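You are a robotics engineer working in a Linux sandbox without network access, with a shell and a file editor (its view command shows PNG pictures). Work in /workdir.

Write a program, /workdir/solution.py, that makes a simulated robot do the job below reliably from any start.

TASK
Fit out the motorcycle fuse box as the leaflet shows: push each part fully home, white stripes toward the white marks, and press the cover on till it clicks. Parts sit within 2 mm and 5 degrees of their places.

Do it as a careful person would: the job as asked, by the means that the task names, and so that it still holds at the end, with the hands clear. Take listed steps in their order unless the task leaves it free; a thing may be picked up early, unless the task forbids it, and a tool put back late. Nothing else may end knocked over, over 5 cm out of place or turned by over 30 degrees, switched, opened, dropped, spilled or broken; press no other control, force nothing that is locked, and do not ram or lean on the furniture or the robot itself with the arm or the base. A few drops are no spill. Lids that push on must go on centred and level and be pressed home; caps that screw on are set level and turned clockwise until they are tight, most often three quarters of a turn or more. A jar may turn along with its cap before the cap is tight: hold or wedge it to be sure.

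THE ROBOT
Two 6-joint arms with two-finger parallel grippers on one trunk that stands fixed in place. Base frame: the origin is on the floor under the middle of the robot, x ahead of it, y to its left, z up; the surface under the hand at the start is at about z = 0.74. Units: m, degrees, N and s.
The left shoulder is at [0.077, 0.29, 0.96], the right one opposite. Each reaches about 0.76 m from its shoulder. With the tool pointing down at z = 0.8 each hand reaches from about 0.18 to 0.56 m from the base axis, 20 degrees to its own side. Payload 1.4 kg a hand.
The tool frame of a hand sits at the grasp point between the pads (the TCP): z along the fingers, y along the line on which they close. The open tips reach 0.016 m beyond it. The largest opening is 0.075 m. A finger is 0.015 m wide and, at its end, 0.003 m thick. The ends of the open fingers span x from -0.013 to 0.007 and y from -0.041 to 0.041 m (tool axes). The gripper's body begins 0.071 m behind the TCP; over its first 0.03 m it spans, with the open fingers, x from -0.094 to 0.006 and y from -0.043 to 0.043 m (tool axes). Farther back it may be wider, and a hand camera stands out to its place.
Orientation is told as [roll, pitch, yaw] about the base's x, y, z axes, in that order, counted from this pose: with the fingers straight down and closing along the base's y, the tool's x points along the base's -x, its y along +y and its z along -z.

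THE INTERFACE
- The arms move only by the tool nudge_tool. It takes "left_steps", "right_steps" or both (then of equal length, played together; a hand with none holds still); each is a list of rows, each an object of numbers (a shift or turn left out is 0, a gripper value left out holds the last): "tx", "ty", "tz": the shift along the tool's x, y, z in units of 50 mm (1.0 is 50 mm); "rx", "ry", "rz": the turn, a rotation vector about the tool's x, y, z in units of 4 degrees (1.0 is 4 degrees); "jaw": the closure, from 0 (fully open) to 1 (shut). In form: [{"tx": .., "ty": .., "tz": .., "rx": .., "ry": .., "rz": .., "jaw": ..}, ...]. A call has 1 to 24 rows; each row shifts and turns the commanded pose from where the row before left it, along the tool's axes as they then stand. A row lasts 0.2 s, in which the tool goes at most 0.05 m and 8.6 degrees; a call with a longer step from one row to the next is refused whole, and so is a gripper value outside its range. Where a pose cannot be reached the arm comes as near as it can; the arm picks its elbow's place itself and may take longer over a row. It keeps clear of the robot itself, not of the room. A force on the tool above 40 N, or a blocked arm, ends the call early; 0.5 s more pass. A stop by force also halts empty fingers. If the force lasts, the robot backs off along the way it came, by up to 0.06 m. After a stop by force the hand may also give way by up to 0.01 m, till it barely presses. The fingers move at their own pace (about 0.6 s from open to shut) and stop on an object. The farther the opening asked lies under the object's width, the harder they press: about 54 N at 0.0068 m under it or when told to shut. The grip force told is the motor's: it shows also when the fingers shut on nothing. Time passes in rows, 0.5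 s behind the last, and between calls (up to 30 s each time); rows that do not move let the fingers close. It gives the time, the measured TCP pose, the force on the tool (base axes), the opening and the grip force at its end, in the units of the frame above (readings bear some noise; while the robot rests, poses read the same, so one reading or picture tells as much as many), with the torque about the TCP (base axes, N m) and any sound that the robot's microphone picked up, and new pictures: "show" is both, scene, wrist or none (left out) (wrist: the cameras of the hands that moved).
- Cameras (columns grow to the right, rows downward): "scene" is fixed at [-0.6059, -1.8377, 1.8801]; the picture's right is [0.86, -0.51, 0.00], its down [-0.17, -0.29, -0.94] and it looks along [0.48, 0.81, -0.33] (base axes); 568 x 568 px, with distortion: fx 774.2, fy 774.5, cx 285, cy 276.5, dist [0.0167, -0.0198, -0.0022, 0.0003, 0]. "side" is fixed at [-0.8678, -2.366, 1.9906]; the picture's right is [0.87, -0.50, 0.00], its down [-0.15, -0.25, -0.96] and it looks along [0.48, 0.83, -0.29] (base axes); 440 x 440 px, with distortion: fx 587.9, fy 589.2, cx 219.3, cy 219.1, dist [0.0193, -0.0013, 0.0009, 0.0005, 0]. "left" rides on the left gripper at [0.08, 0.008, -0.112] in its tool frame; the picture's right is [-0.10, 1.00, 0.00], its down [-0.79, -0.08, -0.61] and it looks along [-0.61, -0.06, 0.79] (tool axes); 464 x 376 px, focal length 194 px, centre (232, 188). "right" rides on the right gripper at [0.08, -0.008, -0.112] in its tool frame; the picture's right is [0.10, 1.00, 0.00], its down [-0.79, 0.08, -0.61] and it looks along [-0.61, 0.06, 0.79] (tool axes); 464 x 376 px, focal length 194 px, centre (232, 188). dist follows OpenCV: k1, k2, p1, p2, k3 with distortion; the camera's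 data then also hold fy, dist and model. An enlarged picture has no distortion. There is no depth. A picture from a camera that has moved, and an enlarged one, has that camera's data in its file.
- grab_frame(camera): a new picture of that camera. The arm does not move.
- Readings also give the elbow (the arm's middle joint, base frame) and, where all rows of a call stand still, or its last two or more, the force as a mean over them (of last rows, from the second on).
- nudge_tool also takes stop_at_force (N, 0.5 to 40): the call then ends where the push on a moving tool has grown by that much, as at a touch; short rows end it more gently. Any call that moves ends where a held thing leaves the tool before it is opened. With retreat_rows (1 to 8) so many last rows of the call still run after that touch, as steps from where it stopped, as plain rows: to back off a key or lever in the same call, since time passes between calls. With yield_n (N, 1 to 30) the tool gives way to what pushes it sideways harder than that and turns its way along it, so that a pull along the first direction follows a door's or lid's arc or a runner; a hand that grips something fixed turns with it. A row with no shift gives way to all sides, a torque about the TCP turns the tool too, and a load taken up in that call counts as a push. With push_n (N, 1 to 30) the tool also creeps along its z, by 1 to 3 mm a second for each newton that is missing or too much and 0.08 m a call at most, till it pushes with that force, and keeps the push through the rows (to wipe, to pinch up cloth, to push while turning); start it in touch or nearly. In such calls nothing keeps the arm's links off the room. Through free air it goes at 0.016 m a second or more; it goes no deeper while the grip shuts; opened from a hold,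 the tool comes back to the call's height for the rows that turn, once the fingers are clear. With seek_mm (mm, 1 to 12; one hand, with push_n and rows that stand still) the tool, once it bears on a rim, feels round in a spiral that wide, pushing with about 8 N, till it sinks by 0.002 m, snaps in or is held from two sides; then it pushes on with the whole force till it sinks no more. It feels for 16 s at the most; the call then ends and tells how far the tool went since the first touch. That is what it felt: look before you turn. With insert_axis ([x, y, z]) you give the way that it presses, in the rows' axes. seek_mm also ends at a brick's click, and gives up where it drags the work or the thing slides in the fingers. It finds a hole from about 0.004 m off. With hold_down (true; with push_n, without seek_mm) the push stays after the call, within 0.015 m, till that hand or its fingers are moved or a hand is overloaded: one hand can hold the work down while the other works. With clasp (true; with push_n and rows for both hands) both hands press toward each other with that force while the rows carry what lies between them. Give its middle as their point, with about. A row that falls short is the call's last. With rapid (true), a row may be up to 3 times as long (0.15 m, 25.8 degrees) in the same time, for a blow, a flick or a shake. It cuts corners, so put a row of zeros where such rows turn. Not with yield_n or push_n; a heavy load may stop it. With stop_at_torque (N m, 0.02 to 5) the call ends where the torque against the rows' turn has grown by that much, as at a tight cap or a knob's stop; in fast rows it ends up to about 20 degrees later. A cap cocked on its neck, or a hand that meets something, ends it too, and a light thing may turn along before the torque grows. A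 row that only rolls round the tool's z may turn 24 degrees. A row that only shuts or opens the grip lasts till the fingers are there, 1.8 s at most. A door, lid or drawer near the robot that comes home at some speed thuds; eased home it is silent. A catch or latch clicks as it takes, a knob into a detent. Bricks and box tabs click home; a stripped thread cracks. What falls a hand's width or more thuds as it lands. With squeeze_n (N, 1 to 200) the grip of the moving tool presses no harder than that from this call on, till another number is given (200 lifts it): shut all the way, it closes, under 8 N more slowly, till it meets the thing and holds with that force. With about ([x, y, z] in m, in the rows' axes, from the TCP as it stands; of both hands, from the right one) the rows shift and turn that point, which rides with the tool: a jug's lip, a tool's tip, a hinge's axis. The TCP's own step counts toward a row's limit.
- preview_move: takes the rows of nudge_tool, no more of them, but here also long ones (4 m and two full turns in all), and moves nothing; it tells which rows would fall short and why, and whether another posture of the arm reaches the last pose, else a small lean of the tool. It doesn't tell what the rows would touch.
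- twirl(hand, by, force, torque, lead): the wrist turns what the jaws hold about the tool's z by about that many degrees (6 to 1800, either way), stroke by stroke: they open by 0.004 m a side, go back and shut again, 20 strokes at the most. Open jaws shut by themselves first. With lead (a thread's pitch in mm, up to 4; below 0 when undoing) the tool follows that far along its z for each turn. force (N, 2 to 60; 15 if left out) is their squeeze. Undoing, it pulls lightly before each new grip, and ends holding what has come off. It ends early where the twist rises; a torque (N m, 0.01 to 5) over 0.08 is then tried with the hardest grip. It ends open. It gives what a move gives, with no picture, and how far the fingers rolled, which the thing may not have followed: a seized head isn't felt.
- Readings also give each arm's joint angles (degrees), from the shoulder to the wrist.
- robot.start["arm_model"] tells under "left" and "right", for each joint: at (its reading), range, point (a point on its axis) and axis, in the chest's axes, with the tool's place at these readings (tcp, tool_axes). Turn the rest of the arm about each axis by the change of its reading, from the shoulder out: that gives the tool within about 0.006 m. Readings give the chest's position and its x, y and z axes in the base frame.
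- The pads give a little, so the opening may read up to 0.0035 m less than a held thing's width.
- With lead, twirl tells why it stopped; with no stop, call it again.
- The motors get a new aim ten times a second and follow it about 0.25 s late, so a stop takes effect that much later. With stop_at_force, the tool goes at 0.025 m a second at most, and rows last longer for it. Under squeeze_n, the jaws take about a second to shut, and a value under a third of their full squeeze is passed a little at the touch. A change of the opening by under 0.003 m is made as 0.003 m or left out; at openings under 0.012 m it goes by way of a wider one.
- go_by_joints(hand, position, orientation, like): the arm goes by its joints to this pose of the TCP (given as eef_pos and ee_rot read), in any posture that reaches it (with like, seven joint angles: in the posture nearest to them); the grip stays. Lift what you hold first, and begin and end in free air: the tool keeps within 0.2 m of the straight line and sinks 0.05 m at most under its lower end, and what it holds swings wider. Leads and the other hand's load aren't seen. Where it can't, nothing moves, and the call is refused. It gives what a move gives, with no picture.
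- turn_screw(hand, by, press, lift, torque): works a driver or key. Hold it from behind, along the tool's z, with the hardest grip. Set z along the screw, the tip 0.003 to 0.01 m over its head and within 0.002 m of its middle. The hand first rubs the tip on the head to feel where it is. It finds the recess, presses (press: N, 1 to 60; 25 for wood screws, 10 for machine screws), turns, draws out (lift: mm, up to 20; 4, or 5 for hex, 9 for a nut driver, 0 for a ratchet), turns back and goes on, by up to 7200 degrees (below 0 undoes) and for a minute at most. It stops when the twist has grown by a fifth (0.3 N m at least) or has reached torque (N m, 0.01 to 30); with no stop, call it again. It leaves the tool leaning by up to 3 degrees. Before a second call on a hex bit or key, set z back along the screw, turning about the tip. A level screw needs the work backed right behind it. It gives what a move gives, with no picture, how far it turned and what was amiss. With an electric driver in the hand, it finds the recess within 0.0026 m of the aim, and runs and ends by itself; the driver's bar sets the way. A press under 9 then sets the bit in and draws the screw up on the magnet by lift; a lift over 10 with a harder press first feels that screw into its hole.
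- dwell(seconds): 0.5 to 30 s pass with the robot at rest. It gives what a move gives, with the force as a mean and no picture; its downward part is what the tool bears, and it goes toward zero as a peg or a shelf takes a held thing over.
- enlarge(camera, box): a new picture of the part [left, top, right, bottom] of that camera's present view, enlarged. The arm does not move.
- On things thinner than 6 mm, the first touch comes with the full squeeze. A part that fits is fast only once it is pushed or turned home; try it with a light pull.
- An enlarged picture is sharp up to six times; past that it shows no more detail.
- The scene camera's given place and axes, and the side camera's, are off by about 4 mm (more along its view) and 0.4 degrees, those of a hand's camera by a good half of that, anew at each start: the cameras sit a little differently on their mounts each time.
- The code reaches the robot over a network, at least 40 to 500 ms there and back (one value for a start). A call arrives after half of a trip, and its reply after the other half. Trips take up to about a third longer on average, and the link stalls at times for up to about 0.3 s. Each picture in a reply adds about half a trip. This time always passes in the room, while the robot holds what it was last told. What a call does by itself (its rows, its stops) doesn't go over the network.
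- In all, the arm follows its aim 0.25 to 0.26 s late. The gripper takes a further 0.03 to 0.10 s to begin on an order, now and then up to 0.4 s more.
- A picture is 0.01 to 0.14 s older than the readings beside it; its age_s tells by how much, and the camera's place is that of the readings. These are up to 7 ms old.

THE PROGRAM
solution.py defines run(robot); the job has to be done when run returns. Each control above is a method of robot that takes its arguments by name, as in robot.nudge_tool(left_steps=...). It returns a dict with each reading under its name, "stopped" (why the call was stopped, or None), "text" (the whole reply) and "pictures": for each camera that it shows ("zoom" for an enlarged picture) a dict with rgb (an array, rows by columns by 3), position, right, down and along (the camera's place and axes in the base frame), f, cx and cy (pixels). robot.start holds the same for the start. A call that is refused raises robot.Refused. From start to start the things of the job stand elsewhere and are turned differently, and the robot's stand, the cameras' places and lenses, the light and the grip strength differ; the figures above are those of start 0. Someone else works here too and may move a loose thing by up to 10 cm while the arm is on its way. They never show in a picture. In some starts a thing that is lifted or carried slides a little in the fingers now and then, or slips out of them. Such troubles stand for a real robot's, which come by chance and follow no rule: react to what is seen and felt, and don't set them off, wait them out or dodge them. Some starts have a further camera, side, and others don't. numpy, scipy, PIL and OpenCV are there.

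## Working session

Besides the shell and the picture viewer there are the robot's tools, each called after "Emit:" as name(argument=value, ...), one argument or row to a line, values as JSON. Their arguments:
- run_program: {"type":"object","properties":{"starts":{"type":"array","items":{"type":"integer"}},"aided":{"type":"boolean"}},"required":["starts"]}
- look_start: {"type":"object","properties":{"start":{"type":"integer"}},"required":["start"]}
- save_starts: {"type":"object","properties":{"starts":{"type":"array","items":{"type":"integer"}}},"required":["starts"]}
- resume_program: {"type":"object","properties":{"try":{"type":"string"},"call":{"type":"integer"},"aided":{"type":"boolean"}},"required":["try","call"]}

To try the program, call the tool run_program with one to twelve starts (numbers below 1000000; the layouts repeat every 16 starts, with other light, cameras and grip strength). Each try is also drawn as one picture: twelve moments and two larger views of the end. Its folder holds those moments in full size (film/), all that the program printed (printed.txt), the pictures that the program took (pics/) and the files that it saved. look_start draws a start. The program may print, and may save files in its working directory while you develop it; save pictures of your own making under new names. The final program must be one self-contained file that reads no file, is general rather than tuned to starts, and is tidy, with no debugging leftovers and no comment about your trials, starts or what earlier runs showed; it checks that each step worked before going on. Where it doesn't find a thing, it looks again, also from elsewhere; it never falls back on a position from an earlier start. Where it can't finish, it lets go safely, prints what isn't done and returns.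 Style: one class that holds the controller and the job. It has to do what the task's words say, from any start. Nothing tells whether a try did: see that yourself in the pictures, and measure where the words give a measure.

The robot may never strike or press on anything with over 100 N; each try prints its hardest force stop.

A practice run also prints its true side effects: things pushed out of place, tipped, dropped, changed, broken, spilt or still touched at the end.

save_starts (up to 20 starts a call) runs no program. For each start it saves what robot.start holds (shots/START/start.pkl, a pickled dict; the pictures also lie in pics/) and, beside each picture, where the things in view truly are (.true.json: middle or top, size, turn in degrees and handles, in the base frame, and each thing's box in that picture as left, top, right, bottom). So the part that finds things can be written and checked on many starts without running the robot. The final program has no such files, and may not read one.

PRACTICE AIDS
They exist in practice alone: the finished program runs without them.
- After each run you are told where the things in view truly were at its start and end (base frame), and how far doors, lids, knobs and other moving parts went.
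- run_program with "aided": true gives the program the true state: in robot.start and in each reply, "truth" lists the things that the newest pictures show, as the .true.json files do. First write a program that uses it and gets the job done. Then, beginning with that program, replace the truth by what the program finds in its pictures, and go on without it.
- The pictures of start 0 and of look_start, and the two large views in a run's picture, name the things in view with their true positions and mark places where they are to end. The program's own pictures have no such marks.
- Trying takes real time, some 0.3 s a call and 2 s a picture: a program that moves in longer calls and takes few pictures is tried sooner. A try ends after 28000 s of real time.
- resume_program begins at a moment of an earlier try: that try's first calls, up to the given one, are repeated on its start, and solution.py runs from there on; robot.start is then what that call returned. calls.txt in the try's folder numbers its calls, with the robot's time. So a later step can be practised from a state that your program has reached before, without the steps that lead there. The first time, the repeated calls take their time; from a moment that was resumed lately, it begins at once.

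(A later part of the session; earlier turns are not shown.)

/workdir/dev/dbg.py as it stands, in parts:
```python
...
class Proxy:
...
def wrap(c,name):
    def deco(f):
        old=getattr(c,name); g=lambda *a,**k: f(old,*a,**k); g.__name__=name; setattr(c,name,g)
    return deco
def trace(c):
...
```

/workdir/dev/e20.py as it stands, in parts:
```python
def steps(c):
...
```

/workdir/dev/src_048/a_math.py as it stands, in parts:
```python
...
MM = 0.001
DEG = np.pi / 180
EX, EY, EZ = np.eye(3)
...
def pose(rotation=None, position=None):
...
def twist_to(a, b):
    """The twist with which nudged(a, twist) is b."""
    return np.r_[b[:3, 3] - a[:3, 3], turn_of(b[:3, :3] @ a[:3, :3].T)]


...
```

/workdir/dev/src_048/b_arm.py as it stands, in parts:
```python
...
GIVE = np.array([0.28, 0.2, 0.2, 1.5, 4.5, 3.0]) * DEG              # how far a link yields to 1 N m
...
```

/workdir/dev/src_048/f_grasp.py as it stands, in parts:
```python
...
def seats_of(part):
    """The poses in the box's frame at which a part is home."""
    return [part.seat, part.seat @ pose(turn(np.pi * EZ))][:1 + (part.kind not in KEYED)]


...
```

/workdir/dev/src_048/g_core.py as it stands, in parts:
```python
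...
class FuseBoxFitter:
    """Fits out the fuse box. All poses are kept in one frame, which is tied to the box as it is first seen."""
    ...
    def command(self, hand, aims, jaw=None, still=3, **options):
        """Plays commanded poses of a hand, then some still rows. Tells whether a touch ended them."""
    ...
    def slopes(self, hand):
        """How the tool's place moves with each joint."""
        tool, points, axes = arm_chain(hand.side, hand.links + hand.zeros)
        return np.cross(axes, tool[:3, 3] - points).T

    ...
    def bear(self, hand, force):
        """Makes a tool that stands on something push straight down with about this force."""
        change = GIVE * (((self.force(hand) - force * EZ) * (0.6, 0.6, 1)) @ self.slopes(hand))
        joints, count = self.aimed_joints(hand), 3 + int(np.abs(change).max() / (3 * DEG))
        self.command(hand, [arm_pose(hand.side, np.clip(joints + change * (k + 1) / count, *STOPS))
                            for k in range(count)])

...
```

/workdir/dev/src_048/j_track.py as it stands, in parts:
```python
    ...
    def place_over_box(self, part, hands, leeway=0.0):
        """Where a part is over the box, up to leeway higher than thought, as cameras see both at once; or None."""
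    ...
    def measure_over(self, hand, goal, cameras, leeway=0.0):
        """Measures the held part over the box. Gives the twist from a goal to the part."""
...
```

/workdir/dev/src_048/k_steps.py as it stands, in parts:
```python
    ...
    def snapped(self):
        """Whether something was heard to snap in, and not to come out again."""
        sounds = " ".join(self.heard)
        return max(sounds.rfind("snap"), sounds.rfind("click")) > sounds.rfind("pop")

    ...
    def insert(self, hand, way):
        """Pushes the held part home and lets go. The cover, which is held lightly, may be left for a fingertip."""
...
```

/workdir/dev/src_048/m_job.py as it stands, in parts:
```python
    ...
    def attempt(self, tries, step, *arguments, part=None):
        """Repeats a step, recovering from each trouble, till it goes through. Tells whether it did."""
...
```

View /workdir/dev/out/a.png

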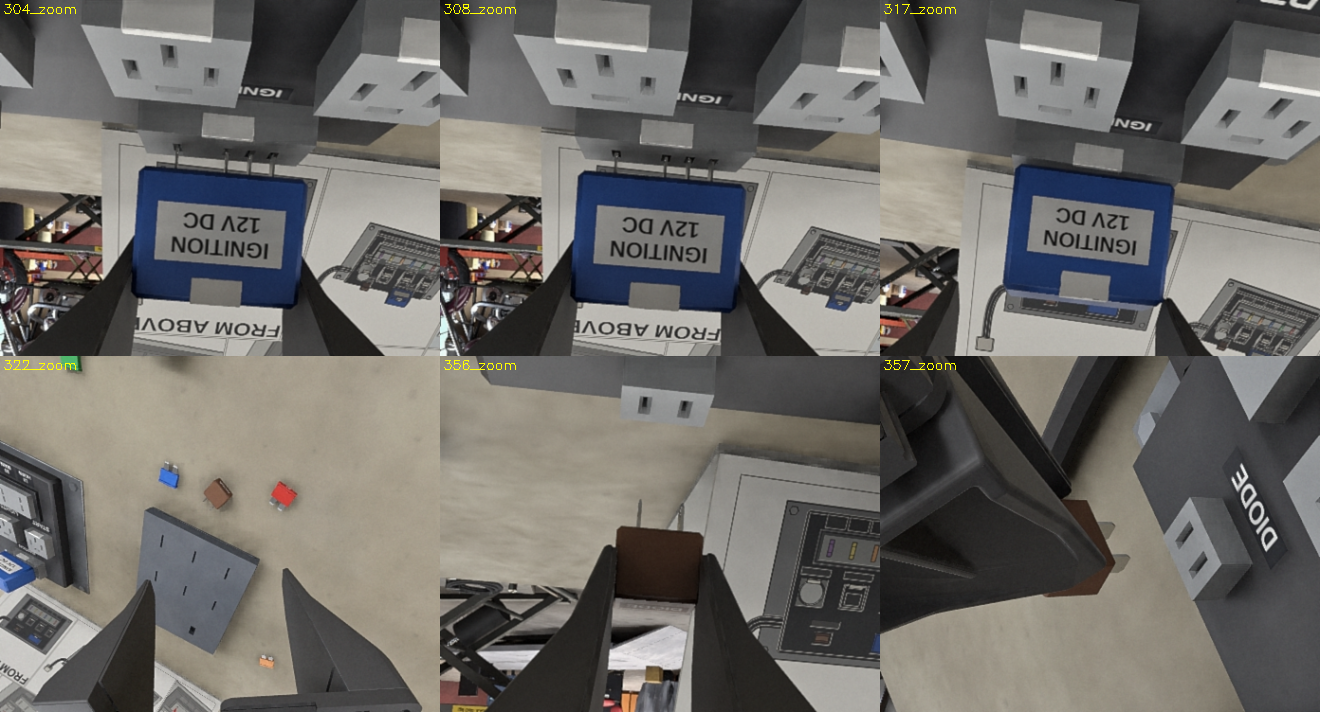

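```bash
cd /workdir && cat > dev/e30.py <<'E'

def run(robot):
    c=FuseBoxFitter(Proxy(robot)); trace(c); steps(c)
    def truth(tag):
        r=robot.grab_frame(camera='scene')
        print(tag,[(t['centre'],t['yaw'],t.get('tilt')) for t in r.get('truth',[]) if 'ignition' in t['name']])
    truth('before')
    for hand in c.hands: c.attempt(3,c.park,hand)
    for hand in c.hands: c.attempt(3,c.learn_hand,hand)
    p=c.parts[0]; p.pose=c.box.pose@seats_of(p)[0]; p.home=True
    truth('learnt')
    for k in range(2):
        p.presses=1
        c.attempt(1,c.press,p,part=p); truth('pressed %s'%c.heard)
E
./mk dev/dbg.py dev/e30.py; sed -n 1,43p src/g_core.py
```

```text
# ---------------------------------------------------------------- the controller

class Trouble(Exception):
    """A step did not work out."""


class FuseBoxFitter:
    """Fits out the fuse box. All poses are kept in one frame, which is tied to the box as it is first seen."""

    def __init__(self, robot):
        self.robot = robot
        self.reading = dict(robot.start)
        self.heard = []
        self.shunned = []
        self.glances = []
        self.hands = [self.new_hand(name, side) for name, side in SIDES.items()]
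        self.box = Record(shape=box_shape(), pose=None)
        self.parts = [new_part(*line) for line in LEAFLET]
        self.holders = [new_part(kind, kind, "slate") for kind in ("relay holder", "fuse holder")]
        self.leaflet = Record(shape=leaflet_shape(), pose=None)
        self.furniture = [TRUNK, BENCH]

    def new_hand(self, name, side):
        aim = read_pose(self.reading, name)
        joints = arm_joints(side, aim)
        mount = inverse(aim) @ camera_pose(self.reading["pictures"][name])
        return Record(name=name, side=side, aim=aim, motors=joints, links=joints, wound=np.zeros(6),
                      errors=np.zeros(18), base=pose(), zeros=np.zeros(6), tip=pose(), sightings=[],
                      mount=mount, eye=mount, table=None, load=None, grasp=None, width=0.0)

    def other(self, hand):
        return self.hands[hand is self.hands[0]]

    # ------------------------------------------------------------ where the hands truly are

    def note(self, hand, read):
        """Follows the motors by a pose that was read, and the links through their play."""
        motors = arm_joints(hand.side, read)
        if np.isfinite(motors).all():
            hand.motors, hand.links = motors, np.clip(hand.links, motors - PLAY, motors + PLAY)
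```

Emit:
resume_program(
  try="048_start194",
  call=278,
  aided=true,
)

```text
start 194: the program crashed; ended at 511 s after 0 calls; force stops 0; side effects: none; picture: runs/049_start194/film.png
truly, at the start (base frame, m): red blade fuse middle [0.442, 0.268, 0.742], turned -10.0 degrees; green blade fuse middle [0.408, 0.051, 0.742], turned -174.0 degrees; blue blade fuse middle [0.465, 0.16, 0.742], turned 180.0 degrees; orange blade fuse middle [0.638, 0.343, 0.742], turned -160.0 degrees; purple blade fuse middle [0.458, -0.159, 0.742], turned 179.0 degrees; black relay middle [0.488, -0.462, 0.754], turned -63.0 degrees; black relay middle [0.566, -0.23, 0.754], turned 162.0 degrees; black relay middle [0.492, -0.522, 0.754], turned 133.0 degrees; flasher can middle [0.358, 0.14, 0.755], turned -78.0 degrees; ignition module middle [0.737, -0.292, 0.752], turned -22.0 degrees; brown diode middle [0.464, 0.211, 0.746], turned -116.0 degrees; clear fuse cover middle [0.384, -0.153, 0.752], turned 93.0 degrees; fuse holder middle [0.585, 0.21, 0.748], turned -90.0 degrees; relay holder middle [0.595, -0.35, 0.748], turned -90.0 degrees
truly, at the end (base frame, m): red blade fuse middle [0.442, 0.268, 0.742], turned -10.0 degrees; green blade fuse middle [0.408, 0.051, 0.742], turned -174.0 degrees; blue blade fuse middle [0.465, 0.16, 0.742], turned 180.0 degrees; orange blade fuse middle [0.638, 0.343, 0.742], turned -160.0 degrees; yellow blade fuse middle [0.375, -0.012, 0.742], turned -12.0 degrees; purple blade fuse middle [0.458, -0.159, 0.742], turned 179.0 degrees; black relay middle [0.488, -0.462, 0.754], turned -63.0 degrees; black relay middle [0.566, -0.23, 0.754], turned 162.0 degrees; black relay middle [0.492, -0.522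, 0.754], turned 133.0 degrees; flasher can middle [0.358, 0.14, 0.755], turned -78.0 degrees; ignition module middle [0.664, -0.032, 0.792], turned -90.0 degrees; brown diode middle [0.464, 0.211, 0.746], turned -116.0 degrees; clear fuse cover middle [0.384, -0.153, 0.752], turned 93.0 degrees; relay holder middle [0.595, -0.35, 0.748], turned -90.0 degrees
Traceback (most recent call last):
  File "solution.py", line 2393, in run
    c=FuseBoxFitter(Proxy(robot)); trace(c); steps(c)
  File "solution.py", line 830, in __init__
    self.hands = [self.new_hand(name, side) for name, side in SIDES.items()]
                  ~~~~~~~~~~~~~^^^^^^^^^^^^
  File "solution.py", line 840, in new_hand
    mount = inverse(aim) @ camera_pose(self.reading["pictures"][name])
                                       ~~~~~~~~~~~~~~~~~~~~~~~~^^^^^^
KeyError: 'left'
```

```bash
cd /workdir && python3 - <<'E'
s=open('dev/e30.py').read()
s=s.replace("    c=FuseBoxFitter(Proxy(robot));","""    P=Proxy(robot); pics={n:robot.grab_frame(camera=n)['pictures'][n] for n in ('left','right')}
    P.start=dict(robot.dwell(seconds=0.5),pictures=pics)
    c=FuseBoxFitter(P);""")
open('dev/e30.py','w').write(s)
E
./mk dev/dbg.py dev/e30.py
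```

```text
(no output)
```

Emit:
resume_program(
  try="048_start194",
  call=278,
  aided=true,
)

```text
start 194: the program crashed; ended at 513 s after 3 calls; force stops 0; side effects: none; picture: runs/050_start194/film.png
truly, at the start (base frame, m): red blade fuse middle [0.442, 0.268, 0.742], turned -10.0 degrees; green blade fuse middle [0.408, 0.051, 0.742], turned -174.0 degrees; blue blade fuse middle [0.465, 0.16, 0.742], turned 180.0 degrees; orange blade fuse middle [0.638, 0.343, 0.742], turned -160.0 degrees; purple blade fuse middle [0.458, -0.159, 0.742], turned 179.0 degrees; black relay middle [0.488, -0.462, 0.754], turned -63.0 degrees; black relay middle [0.566, -0.23, 0.754], turned 162.0 degrees; black relay middle [0.492, -0.522, 0.754], turned 133.0 degrees; flasher can middle [0.358, 0.14, 0.755], turned -78.0 degrees; ignition module middle [0.737, -0.292, 0.752], turned -22.0 degrees; brown diode middle [0.464, 0.211, 0.746], turned -116.0 degrees; clear fuse cover middle [0.384, -0.153, 0.752], turned 93.0 degrees; fuse holder middle [0.585, 0.21, 0.748], turned -90.0 degrees; relay holder middle [0.595, -0.35, 0.748], turned -90.0 degrees
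truly, at the end (base frame, m): red blade fuse middle [0.442, 0.268, 0.742], turned -10.0 degrees; green blade fuse middle [0.408, 0.051, 0.742], turned -174.0 degrees; blue blade fuse middle [0.465, 0.16, 0.742], turned 180.0 degrees; orange blade fuse middle [0.638, 0.343, 0.742], turned -160.0 degrees; yellow blade fuse middle [0.375, -0.012, 0.742], turned -12.0 degrees; purple blade fuse middle [0.458, -0.159, 0.742], turned 179.0 degrees; black relay middle [0.488, -0.462, 0.754], turned -63.0 degrees; black relay middle [0.566, -0.23, 0.754], turned 162.0 degrees; black relay middle [0.492, -0.522, 0.754], turned 133.0 degrees; flasher can middle [0.358, 0.14, 0.755], turned -78.0 degrees; ignition module middle [0.664, -0.032, 0.792], turned -90.0 degrees; brown diode middle [0.464, 0.211, 0.746], turned -116.0 degrees; clear fuse cover middle [0.384, -0.153, 0.752], turned 93.0 degrees; relay holder middle [0.595, -0.35, 0.748], turned -90.0 degrees
Traceback (most recent call last):
  File "solution.py", line 2395, in run
    c=FuseBoxFitter(P); trace(c); steps(c)
                                  ^^^^^
NameError: name 'steps' is not defined
```

```bash
cd /workdir && ./mk dev/dbg.py dev/e20.py dev/e30.py
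```

```text
(no output)
```

Emit:
resume_program(
  try="048_start194",
  call=278,
  aided=true,
)

```text
start 194: the program ran to its end; ended at 662 s after 96 calls; force stops 0; side effects: none; picture: runs/051_start194/film.png
truly, at the start (base frame, m): red blade fuse middle [0.442, 0.268, 0.742], turned -10.0 degrees; green blade fuse middle [0.408, 0.051, 0.742], turned -174.0 degrees; blue blade fuse middle [0.465, 0.16, 0.742], turned 180.0 degrees; orange blade fuse middle [0.638, 0.343, 0.742], turned -160.0 degrees; purple blade fuse middle [0.458, -0.159, 0.742], turned 179.0 degrees; black relay middle [0.488, -0.462, 0.754], turned -63.0 degrees; black relay middle [0.566, -0.23, 0.754], turned 162.0 degrees; black relay middle [0.492, -0.522, 0.754], turned 133.0 degrees; flasher can middle [0.358, 0.14, 0.755], turned -78.0 degrees; ignition module middle [0.737, -0.292, 0.752], turned -22.0 degrees; brown diode middle [0.464, 0.211, 0.746], turned -116.0 degrees; clear fuse cover middle [0.384, -0.153, 0.752], turned 93.0 degrees; fuse holder middle [0.585, 0.21, 0.748], turned -90.0 degrees; relay holder middle [0.595, -0.35, 0.748], turned -90.0 degrees
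truly, at the end (base frame, m): red blade fuse middle [0.442, 0.268, 0.742], turned -10.0 degrees; green blade fuse middle [0.408, 0.051, 0.742], turned -174.0 degrees; blue blade fuse middle [0.465, 0.16, 0.742], turned 180.0 degrees; orange blade fuse middle [0.638, 0.343, 0.742], turned -160.0 degrees; yellow blade fuse middle [0.375, -0.012, 0.742], turned -12.0 degrees; purple blade fuse middle [0.458, -0.159, 0.742], turned 179.0 degrees; black relay middle [0.488, -0.462, 0.754], turned -63.0 degrees; black relay middle [0.566, -0.23, 0.754], turned 162.0 degrees; black relay middle [0.492, -0.522, 0.754], turned 133.0 degrees; flasher can middle [0.358, 0.14, 0.755], turned -78.0 degrees; ignition module middle [0.662, -0.03, 0.791], turned -90.0 degrees; brown diode middle [0.464, 0.211, 0.746], turned -116.0 degrees; clear fuse cover middle [0.384, -0.153, 0.752], turned 93.0 degrees; leaflet middle [0.86, 0.108, 0.873], turned -95.0 degrees; fuse holder middle [0.585, 0.21, 0.748], turned -90.0 degrees; relay holder middle [0.595, -0.35, 0.748], turned -90.0 degrees
before [([0.664, -0.032, 0.792], -90.0, 4)]
learnt [([0.664, -0.032, 0.792], -90.0, 4)]
pressed [] [([0.663, -0.031, 0.791], -90.0, 3)]
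pressed [] [([0.662, -0.03, 0.791], -90.0, 4)]
```

```bash
cd /workdir && ./mk && sed -n 64,100p src/g_core.py && sed -n 122,196p src/g_core.py; grep -h -B1 "> seat ignition" runs/04[137]_start*/trace.txt | grep over | head -50
```

```text
    def spare(self, hand, poses):
        """How far the joints stay from their limits at these poses; negative out of reach."""
        links = self.links_for(hand, poses)
        return np.nan_to_num(np.minimum(links - LIMITS[0], LIMITS[1] - links).min(axis=-1), nan=-1.0)

    def opening(self, hand):
        return self.reading[hand.name + "_grip_width"]

    def force(self, hand):
        return np.array(self.reading.get(hand.name + "_mean force", self.reading[hand.name + "_contact_force"]))

    def learn_arm(self, hand, seen):
        """Fits the arm's joint and base errors to all its sightings of the box, this one included."""
        tool = self.tool(hand)
        lever = np.eye(6)
        lever[:3, 3:] = np.cross(np.eye(3), tool[:3, 3] - seen.pose[:3, 3]).T
        spread = lever @ np.linalg.inv(seen.info) @ lever.T + np.linalg.inv(belief(0.5, 0.12))
        hand.sightings.append((hand.links, self.box.pose @ inverse(seen.pose) @ tool, np.linalg.inv(spread)))
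        prior, origin = np.diag(ARM_DOUBTS ** -2.0), pose(None, shoulder(hand.side))
        for step in range(4):
            normal, pull = prior.copy(), -prior @ hand.errors
            for links, true, weight in hand.sightings[:12] + hand.sightings[12:][-40:]:
                tool, points, axes = arm_chain(hand.side, links + hand.zeros)
                axes = np.vstack([np.eye(3), axes])
                points = np.vstack([[shoulder(hand.side)] * 3, points])
                slopes = np.c_[np.eye(6, 3), np.c_[np.cross(axes, tool[:3, 3] - points), axes].T,
                               np.kron(np.eye(2), tool[:3, :3])]
                miss = twist_to(hand.base @ tool @ hand.tip, true)
                weight = weight / (1 + (step > 1) * miss @ weight @ miss / 30)
                normal += slopes.T @ weight @ slopes
                pull += slopes.T @ weight @ miss
            hand.errors = hand.errors + np.linalg.solve(normal, pull)
            hand.base = nudged(origin, hand.errors[:6]) @ inverse(origin)
            hand.zeros, hand.tip = hand.errors[6:12], nudged(pose(), hand.errors[12:])

    # ------------------------------------------------------------ moving

    def mend_aim(self, hand, doubt=0.0):
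        """A stop leaves the commanded pose uncertain. In free air it lies just beyond the motors, within this doubt."""
        aim = arm_pose(hand.side, hand.motors + hand.wound)
        distance, angle = apart(hand.aim, aim)
        if distance + 0.3 * angle > doubt:
            hand.aim = aim

    def aimed_joints(self, hand):
        joints = arm_joints(hand.side, hand.aim)
        return joints if np.isfinite(joints).all() else hand.motors

    def aims_along(self, hand, path, step=0.04):
        """Commanded poses that take the links along a path of joint angles, with friction and play taken up."""
        joints, wound = [self.aimed_joints(hand)], hand.wound
        for change in np.diff([hand.links, *path], axis=0):
            change = change + (np.sign(change) * SLACK - wound) * np.minimum(np.abs(change) / (0.3 * DEG), 0.8)
            wound = np.clip(wound + change, -SLACK, SLACK)
            joints.append(np.clip(joints[-1] + change, *STOPS))
        aims = []
        for start, end in zip(joints, joints[1:]):
            ends = [arm_pose(hand.side, start + share * (end - start)) for share in np.linspace(0, 1, 5)]
            distance, angle = 4 * np.max([apart(a, b) for a, b in zip(ends, ends[1:])], axis=0)
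            count = int(max(distance / step, angle / (8 * DEG), np.abs(end - start).max() / (10 * DEG))) + 1
            aims += [arm_pose(hand.side, start + (end - start) * (k + 1) / count) for k in range(count)]
        return aims

    def allowed(self, hand, path):
        """Whether the robot would follow a path of joint angles without stopping short of itself."""
        aims = [hand.aim] + self.aims_along(hand, path)
        aims = [aims[k] for k in np.unique(np.linspace(0, len(aims) - 1, 25).round().astype(int))]
        try:
            reply = self.robot.preview_move(**{hand.name + "_steps": list(map(rows_between, aims, aims[1:]))})
        except self.robot.Refused:
            return True
        return "fall short" not in reply["text"]

    def line(self, hand, goal, step=0.01, **options):
        """Moves the tool straight to a pose."""
        start = self.tool(hand)
        twist = twist_to(start, goal)
        count = int(max(np.linalg.norm(twist[:3]) / step, np.linalg.norm(twist[3:]) / (5 * DEG))) + 1
        poses = np.array([nudged(start, twist * (k + 1) / count) for k in range(count)])
        if self.spare(hand, poses[-1]) < -6 * DEG or not np.isfinite(self.links_for(hand, poses)).all():
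            raise Trouble("out of reach")
        return self.command(hand, self.aims_along(hand, self.links_for(hand, poses)), **options)

    def slopes(self, hand):
        """How the tool's place moves with each joint."""
        tool, points, axes = arm_chain(hand.side, hand.links + hand.zeros)
        return np.cross(axes, tool[:3, 3] - points).T

    def settle(self, hand, goal, within=1.0, tries=5):
        """Corrects the tool's place till the motors tell that it is within these mm, along the base's axes."""
        weights, shares = 1 / (np.ones(3) * within), np.array([1, 0.5, 0, 1, 0, 0])
        weights = weights / weights.max()
        for _ in range(tries):
            miss = twist_to(self.tool(hand), goal)
            if (np.abs(miss[:3]) <= np.array(within) * MM).all() and np.linalg.norm(miss[3:]) < 1.3 * DEG:
                return
            if self.force(hand)[2] > 12:
                return
            if np.linalg.norm(miss[3:]) > 1.3 * DEG or np.linalg.norm(miss[:3]) > 4 * MM:
                self.line(hand, goal)
                continue
            slopes = self.slopes(hand) * weights[:, None] * shares
            change = 0.9 * shares * np.linalg.solve(slopes.T @ slopes + 0.002 * np.eye(6), slopes.T @ (miss[:3] * weights))
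            self.command(hand, self.aims_along(hand, [hand.links + change]))

    def bear(self, hand, force):
        """Makes a tool that stands on something push straight down with about this force."""
        change = GIVE * (((self.force(hand) - force * EZ) * (0.6, 0.6, 1)) @ self.slopes(hand))
        joints, count = self.aimed_joints(hand), 3 + int(np.abs(change).max() / (3 * DEG))
        self.command(hand, [arm_pose(hand.side, np.clip(joints + change * (k + 1) / count, *STOPS))
                            for k in range(count)])

  over [0.2 -0.1 1.1 1.1 -0.5 0.1]
  over [0.2 0.1 0.2 0 -0.8 0]
  over [0.2 -0.1 0.2 -0.2 0.4 0]
  over [0.2 0 0.2 0 -0.3 -0.4]
  over [0.2 -0.1 0.4 -0.6 0.1 0.2]
  over [0.4 0 0.8 0.8 -0.1 0.1]
  over [0.3 0 0.8 0.9 -0.1 0]
  over [0.8 -0.3 1.2 1.2 -2.1 -0.9]
  over [0.3 -0.1 0 -0.2 0.2 -0.1]
  over [0.2 0 0.8 -0.8 -0.8 0.5]
  over [-0.5 0.4 1.1 -0.8 1.7 -0.5]
  over [0.7 0.1 1.3 -0.8 1.2 0.1]
  over [-0.3 0.3 1 -1 0.6 -0.4]
  over [0.4 0.1 1 -0.7 0.2 0.1]
  over [0.1 -0.2 1.2 1.5 -1 0]
  over [0.3 -0.1 0.9 0.8 0 0]
  over [0.4 -0.1 1.3 0.1 0.8 0.1]
  over [0.1 -0.1 1.2 1.5 -1.7 -0.5]
  over [0.4 0 0.2 -0.5 0.4 0]
  over [0.3 0 0.2 0.1 -0.3 0]
  over [0.4 -0.2 0.5 -0.7 -0.5 -0.2]
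  over [0.2 0 0.8 0.8 0.7 0.6]
  over [0.1 0 0.6 0.7 -0.2 -0.3]
  over [0.1 0 1 1.1 -0.9 0.3]
  over [0.3 -0.1 0.9 1.1 0 0]
  over [0.3 0.1 0.4 0.6 -0.6 0.2]
  over [0.2 -0.1 0.1 -0.1 0.3 0.2]
  over [0.8 0.1 1.1 -0.4 2.3 0.3]
```

```bash
cd /workdir && python3 - <<'E'
import sys; sys.path.insert(0,'dev')
def rep(f,a,b):
    s=open(f).read(); assert s.count(a)==1,(f,a,s.count(a)); open(f,'w').write(s.replace(a,b))
rep('src/g_core.py','''    def bear(self, hand, force):
        """Makes a tool that stands on something push straight down with about this force."""
        change = GIVE * (((self.force(hand) - force * EZ) * (0.6, 0.6, 1)) @ self.slopes(hand))
''','''    def bear(self, hand, force, aside=None):
        """Makes a tool that stands on something push down with about this force: straight, or more aside by so much."""
        more = (self.force(hand) - force * EZ) * (0.6, 0.6, 1)
        if aside is not None:
            more[:2] = aside
        change = GIVE * (more @ self.slopes(hand))
''')
E
cat > dev/e31.py <<'E'

def run(robot):
    P=Proxy(robot); c=FuseBoxFitter(P); trace(c); steps(c); T=[None]; ctx={}
    @wrap(c,'call')
    def _(old,control,**a):
        r=old(control,**a)
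        for t in r.get('truth') or []:
            if 'ignition' in t['name']: T[0]=t
        return r
    H=[t for t in robot.start['truth'] if 'relay holder' in t['name']][0]; nominal=np.array(H['centre'])+[0.069,0.32,0]; nominal[2]=0.790
    def tell(tag,hand,miss):
        t=T[0]; m=miss[:3]+np.cross(miss[3:],0.016*EZ)
        print(tag,'F',c.force(hand),'seen',(m*1000).round(1),(miss[3:]/DEG).round(1),'true',((np.array(t['centre'])-nominal)*1000).round(),t['tilt'])
    @wrap(c,'enter')
    def _(old,hand,seat,cams):
        ctx.update(seat=seat,cams=cams); return old(hand,seat,cams)
    @wrap(c,'push')
    def _(old,hand,forces):
        if not hand.load: return old(hand,forces)
        seat,cams=ctx['seat'],ctx['cams']; f=0
        try:
            for force in forces:
                if not c.snapped(): c.bear(hand,force); f=force
            if c.snapped():
                miss=c.measure_over(hand,seat,cams,3*MM); tell('snap%d cams%d'%(f,len(cams)),hand,miss)
                for k in range(4):
                    if np.linalg.norm(miss[:3]+np.cross(miss[3:],0.016*EZ))<0.7*MM: break
                    lean=miss[:3]+np.cross(miss[3:],0.035*EZ)
                    c.bear(hand,28,(-4*lean[:2]/MM).clip(-6,6))
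                    miss=c.measure_over(hand,seat,cams,3*MM); tell(' str',hand,miss)
        except Trouble as e:
            print('trouble',str(e)[:60]); c.command(hand,[])
        for _ in range(4):
            if c.force(hand)[2]>6: c.bear(hand,max(3,c.force(hand)[2]-18))
        if c.snapped(): tell(' eased',hand,c.measure_over(hand,seat,cams,3*MM))
    @wrap(c,'check_seat')
    def _(old,part,seat,cams):
        place=c.place_over_box(part,cams,6*MM)
        if place is not None: tell(' free',cams[0],twist_to(seat,place))
    for hand in c.hands: c.attempt(3,c.learn_hand,hand)
    c.attempt(3,c.survey,c.box.pose[:3,3]-0.15*EX)
    p=c.parts[0]; c.attempt(6,c.fit,p,part=p)
E
./mk dev/dbg.py dev/e20.py dev/e31.py
```

```text
(no output)
```

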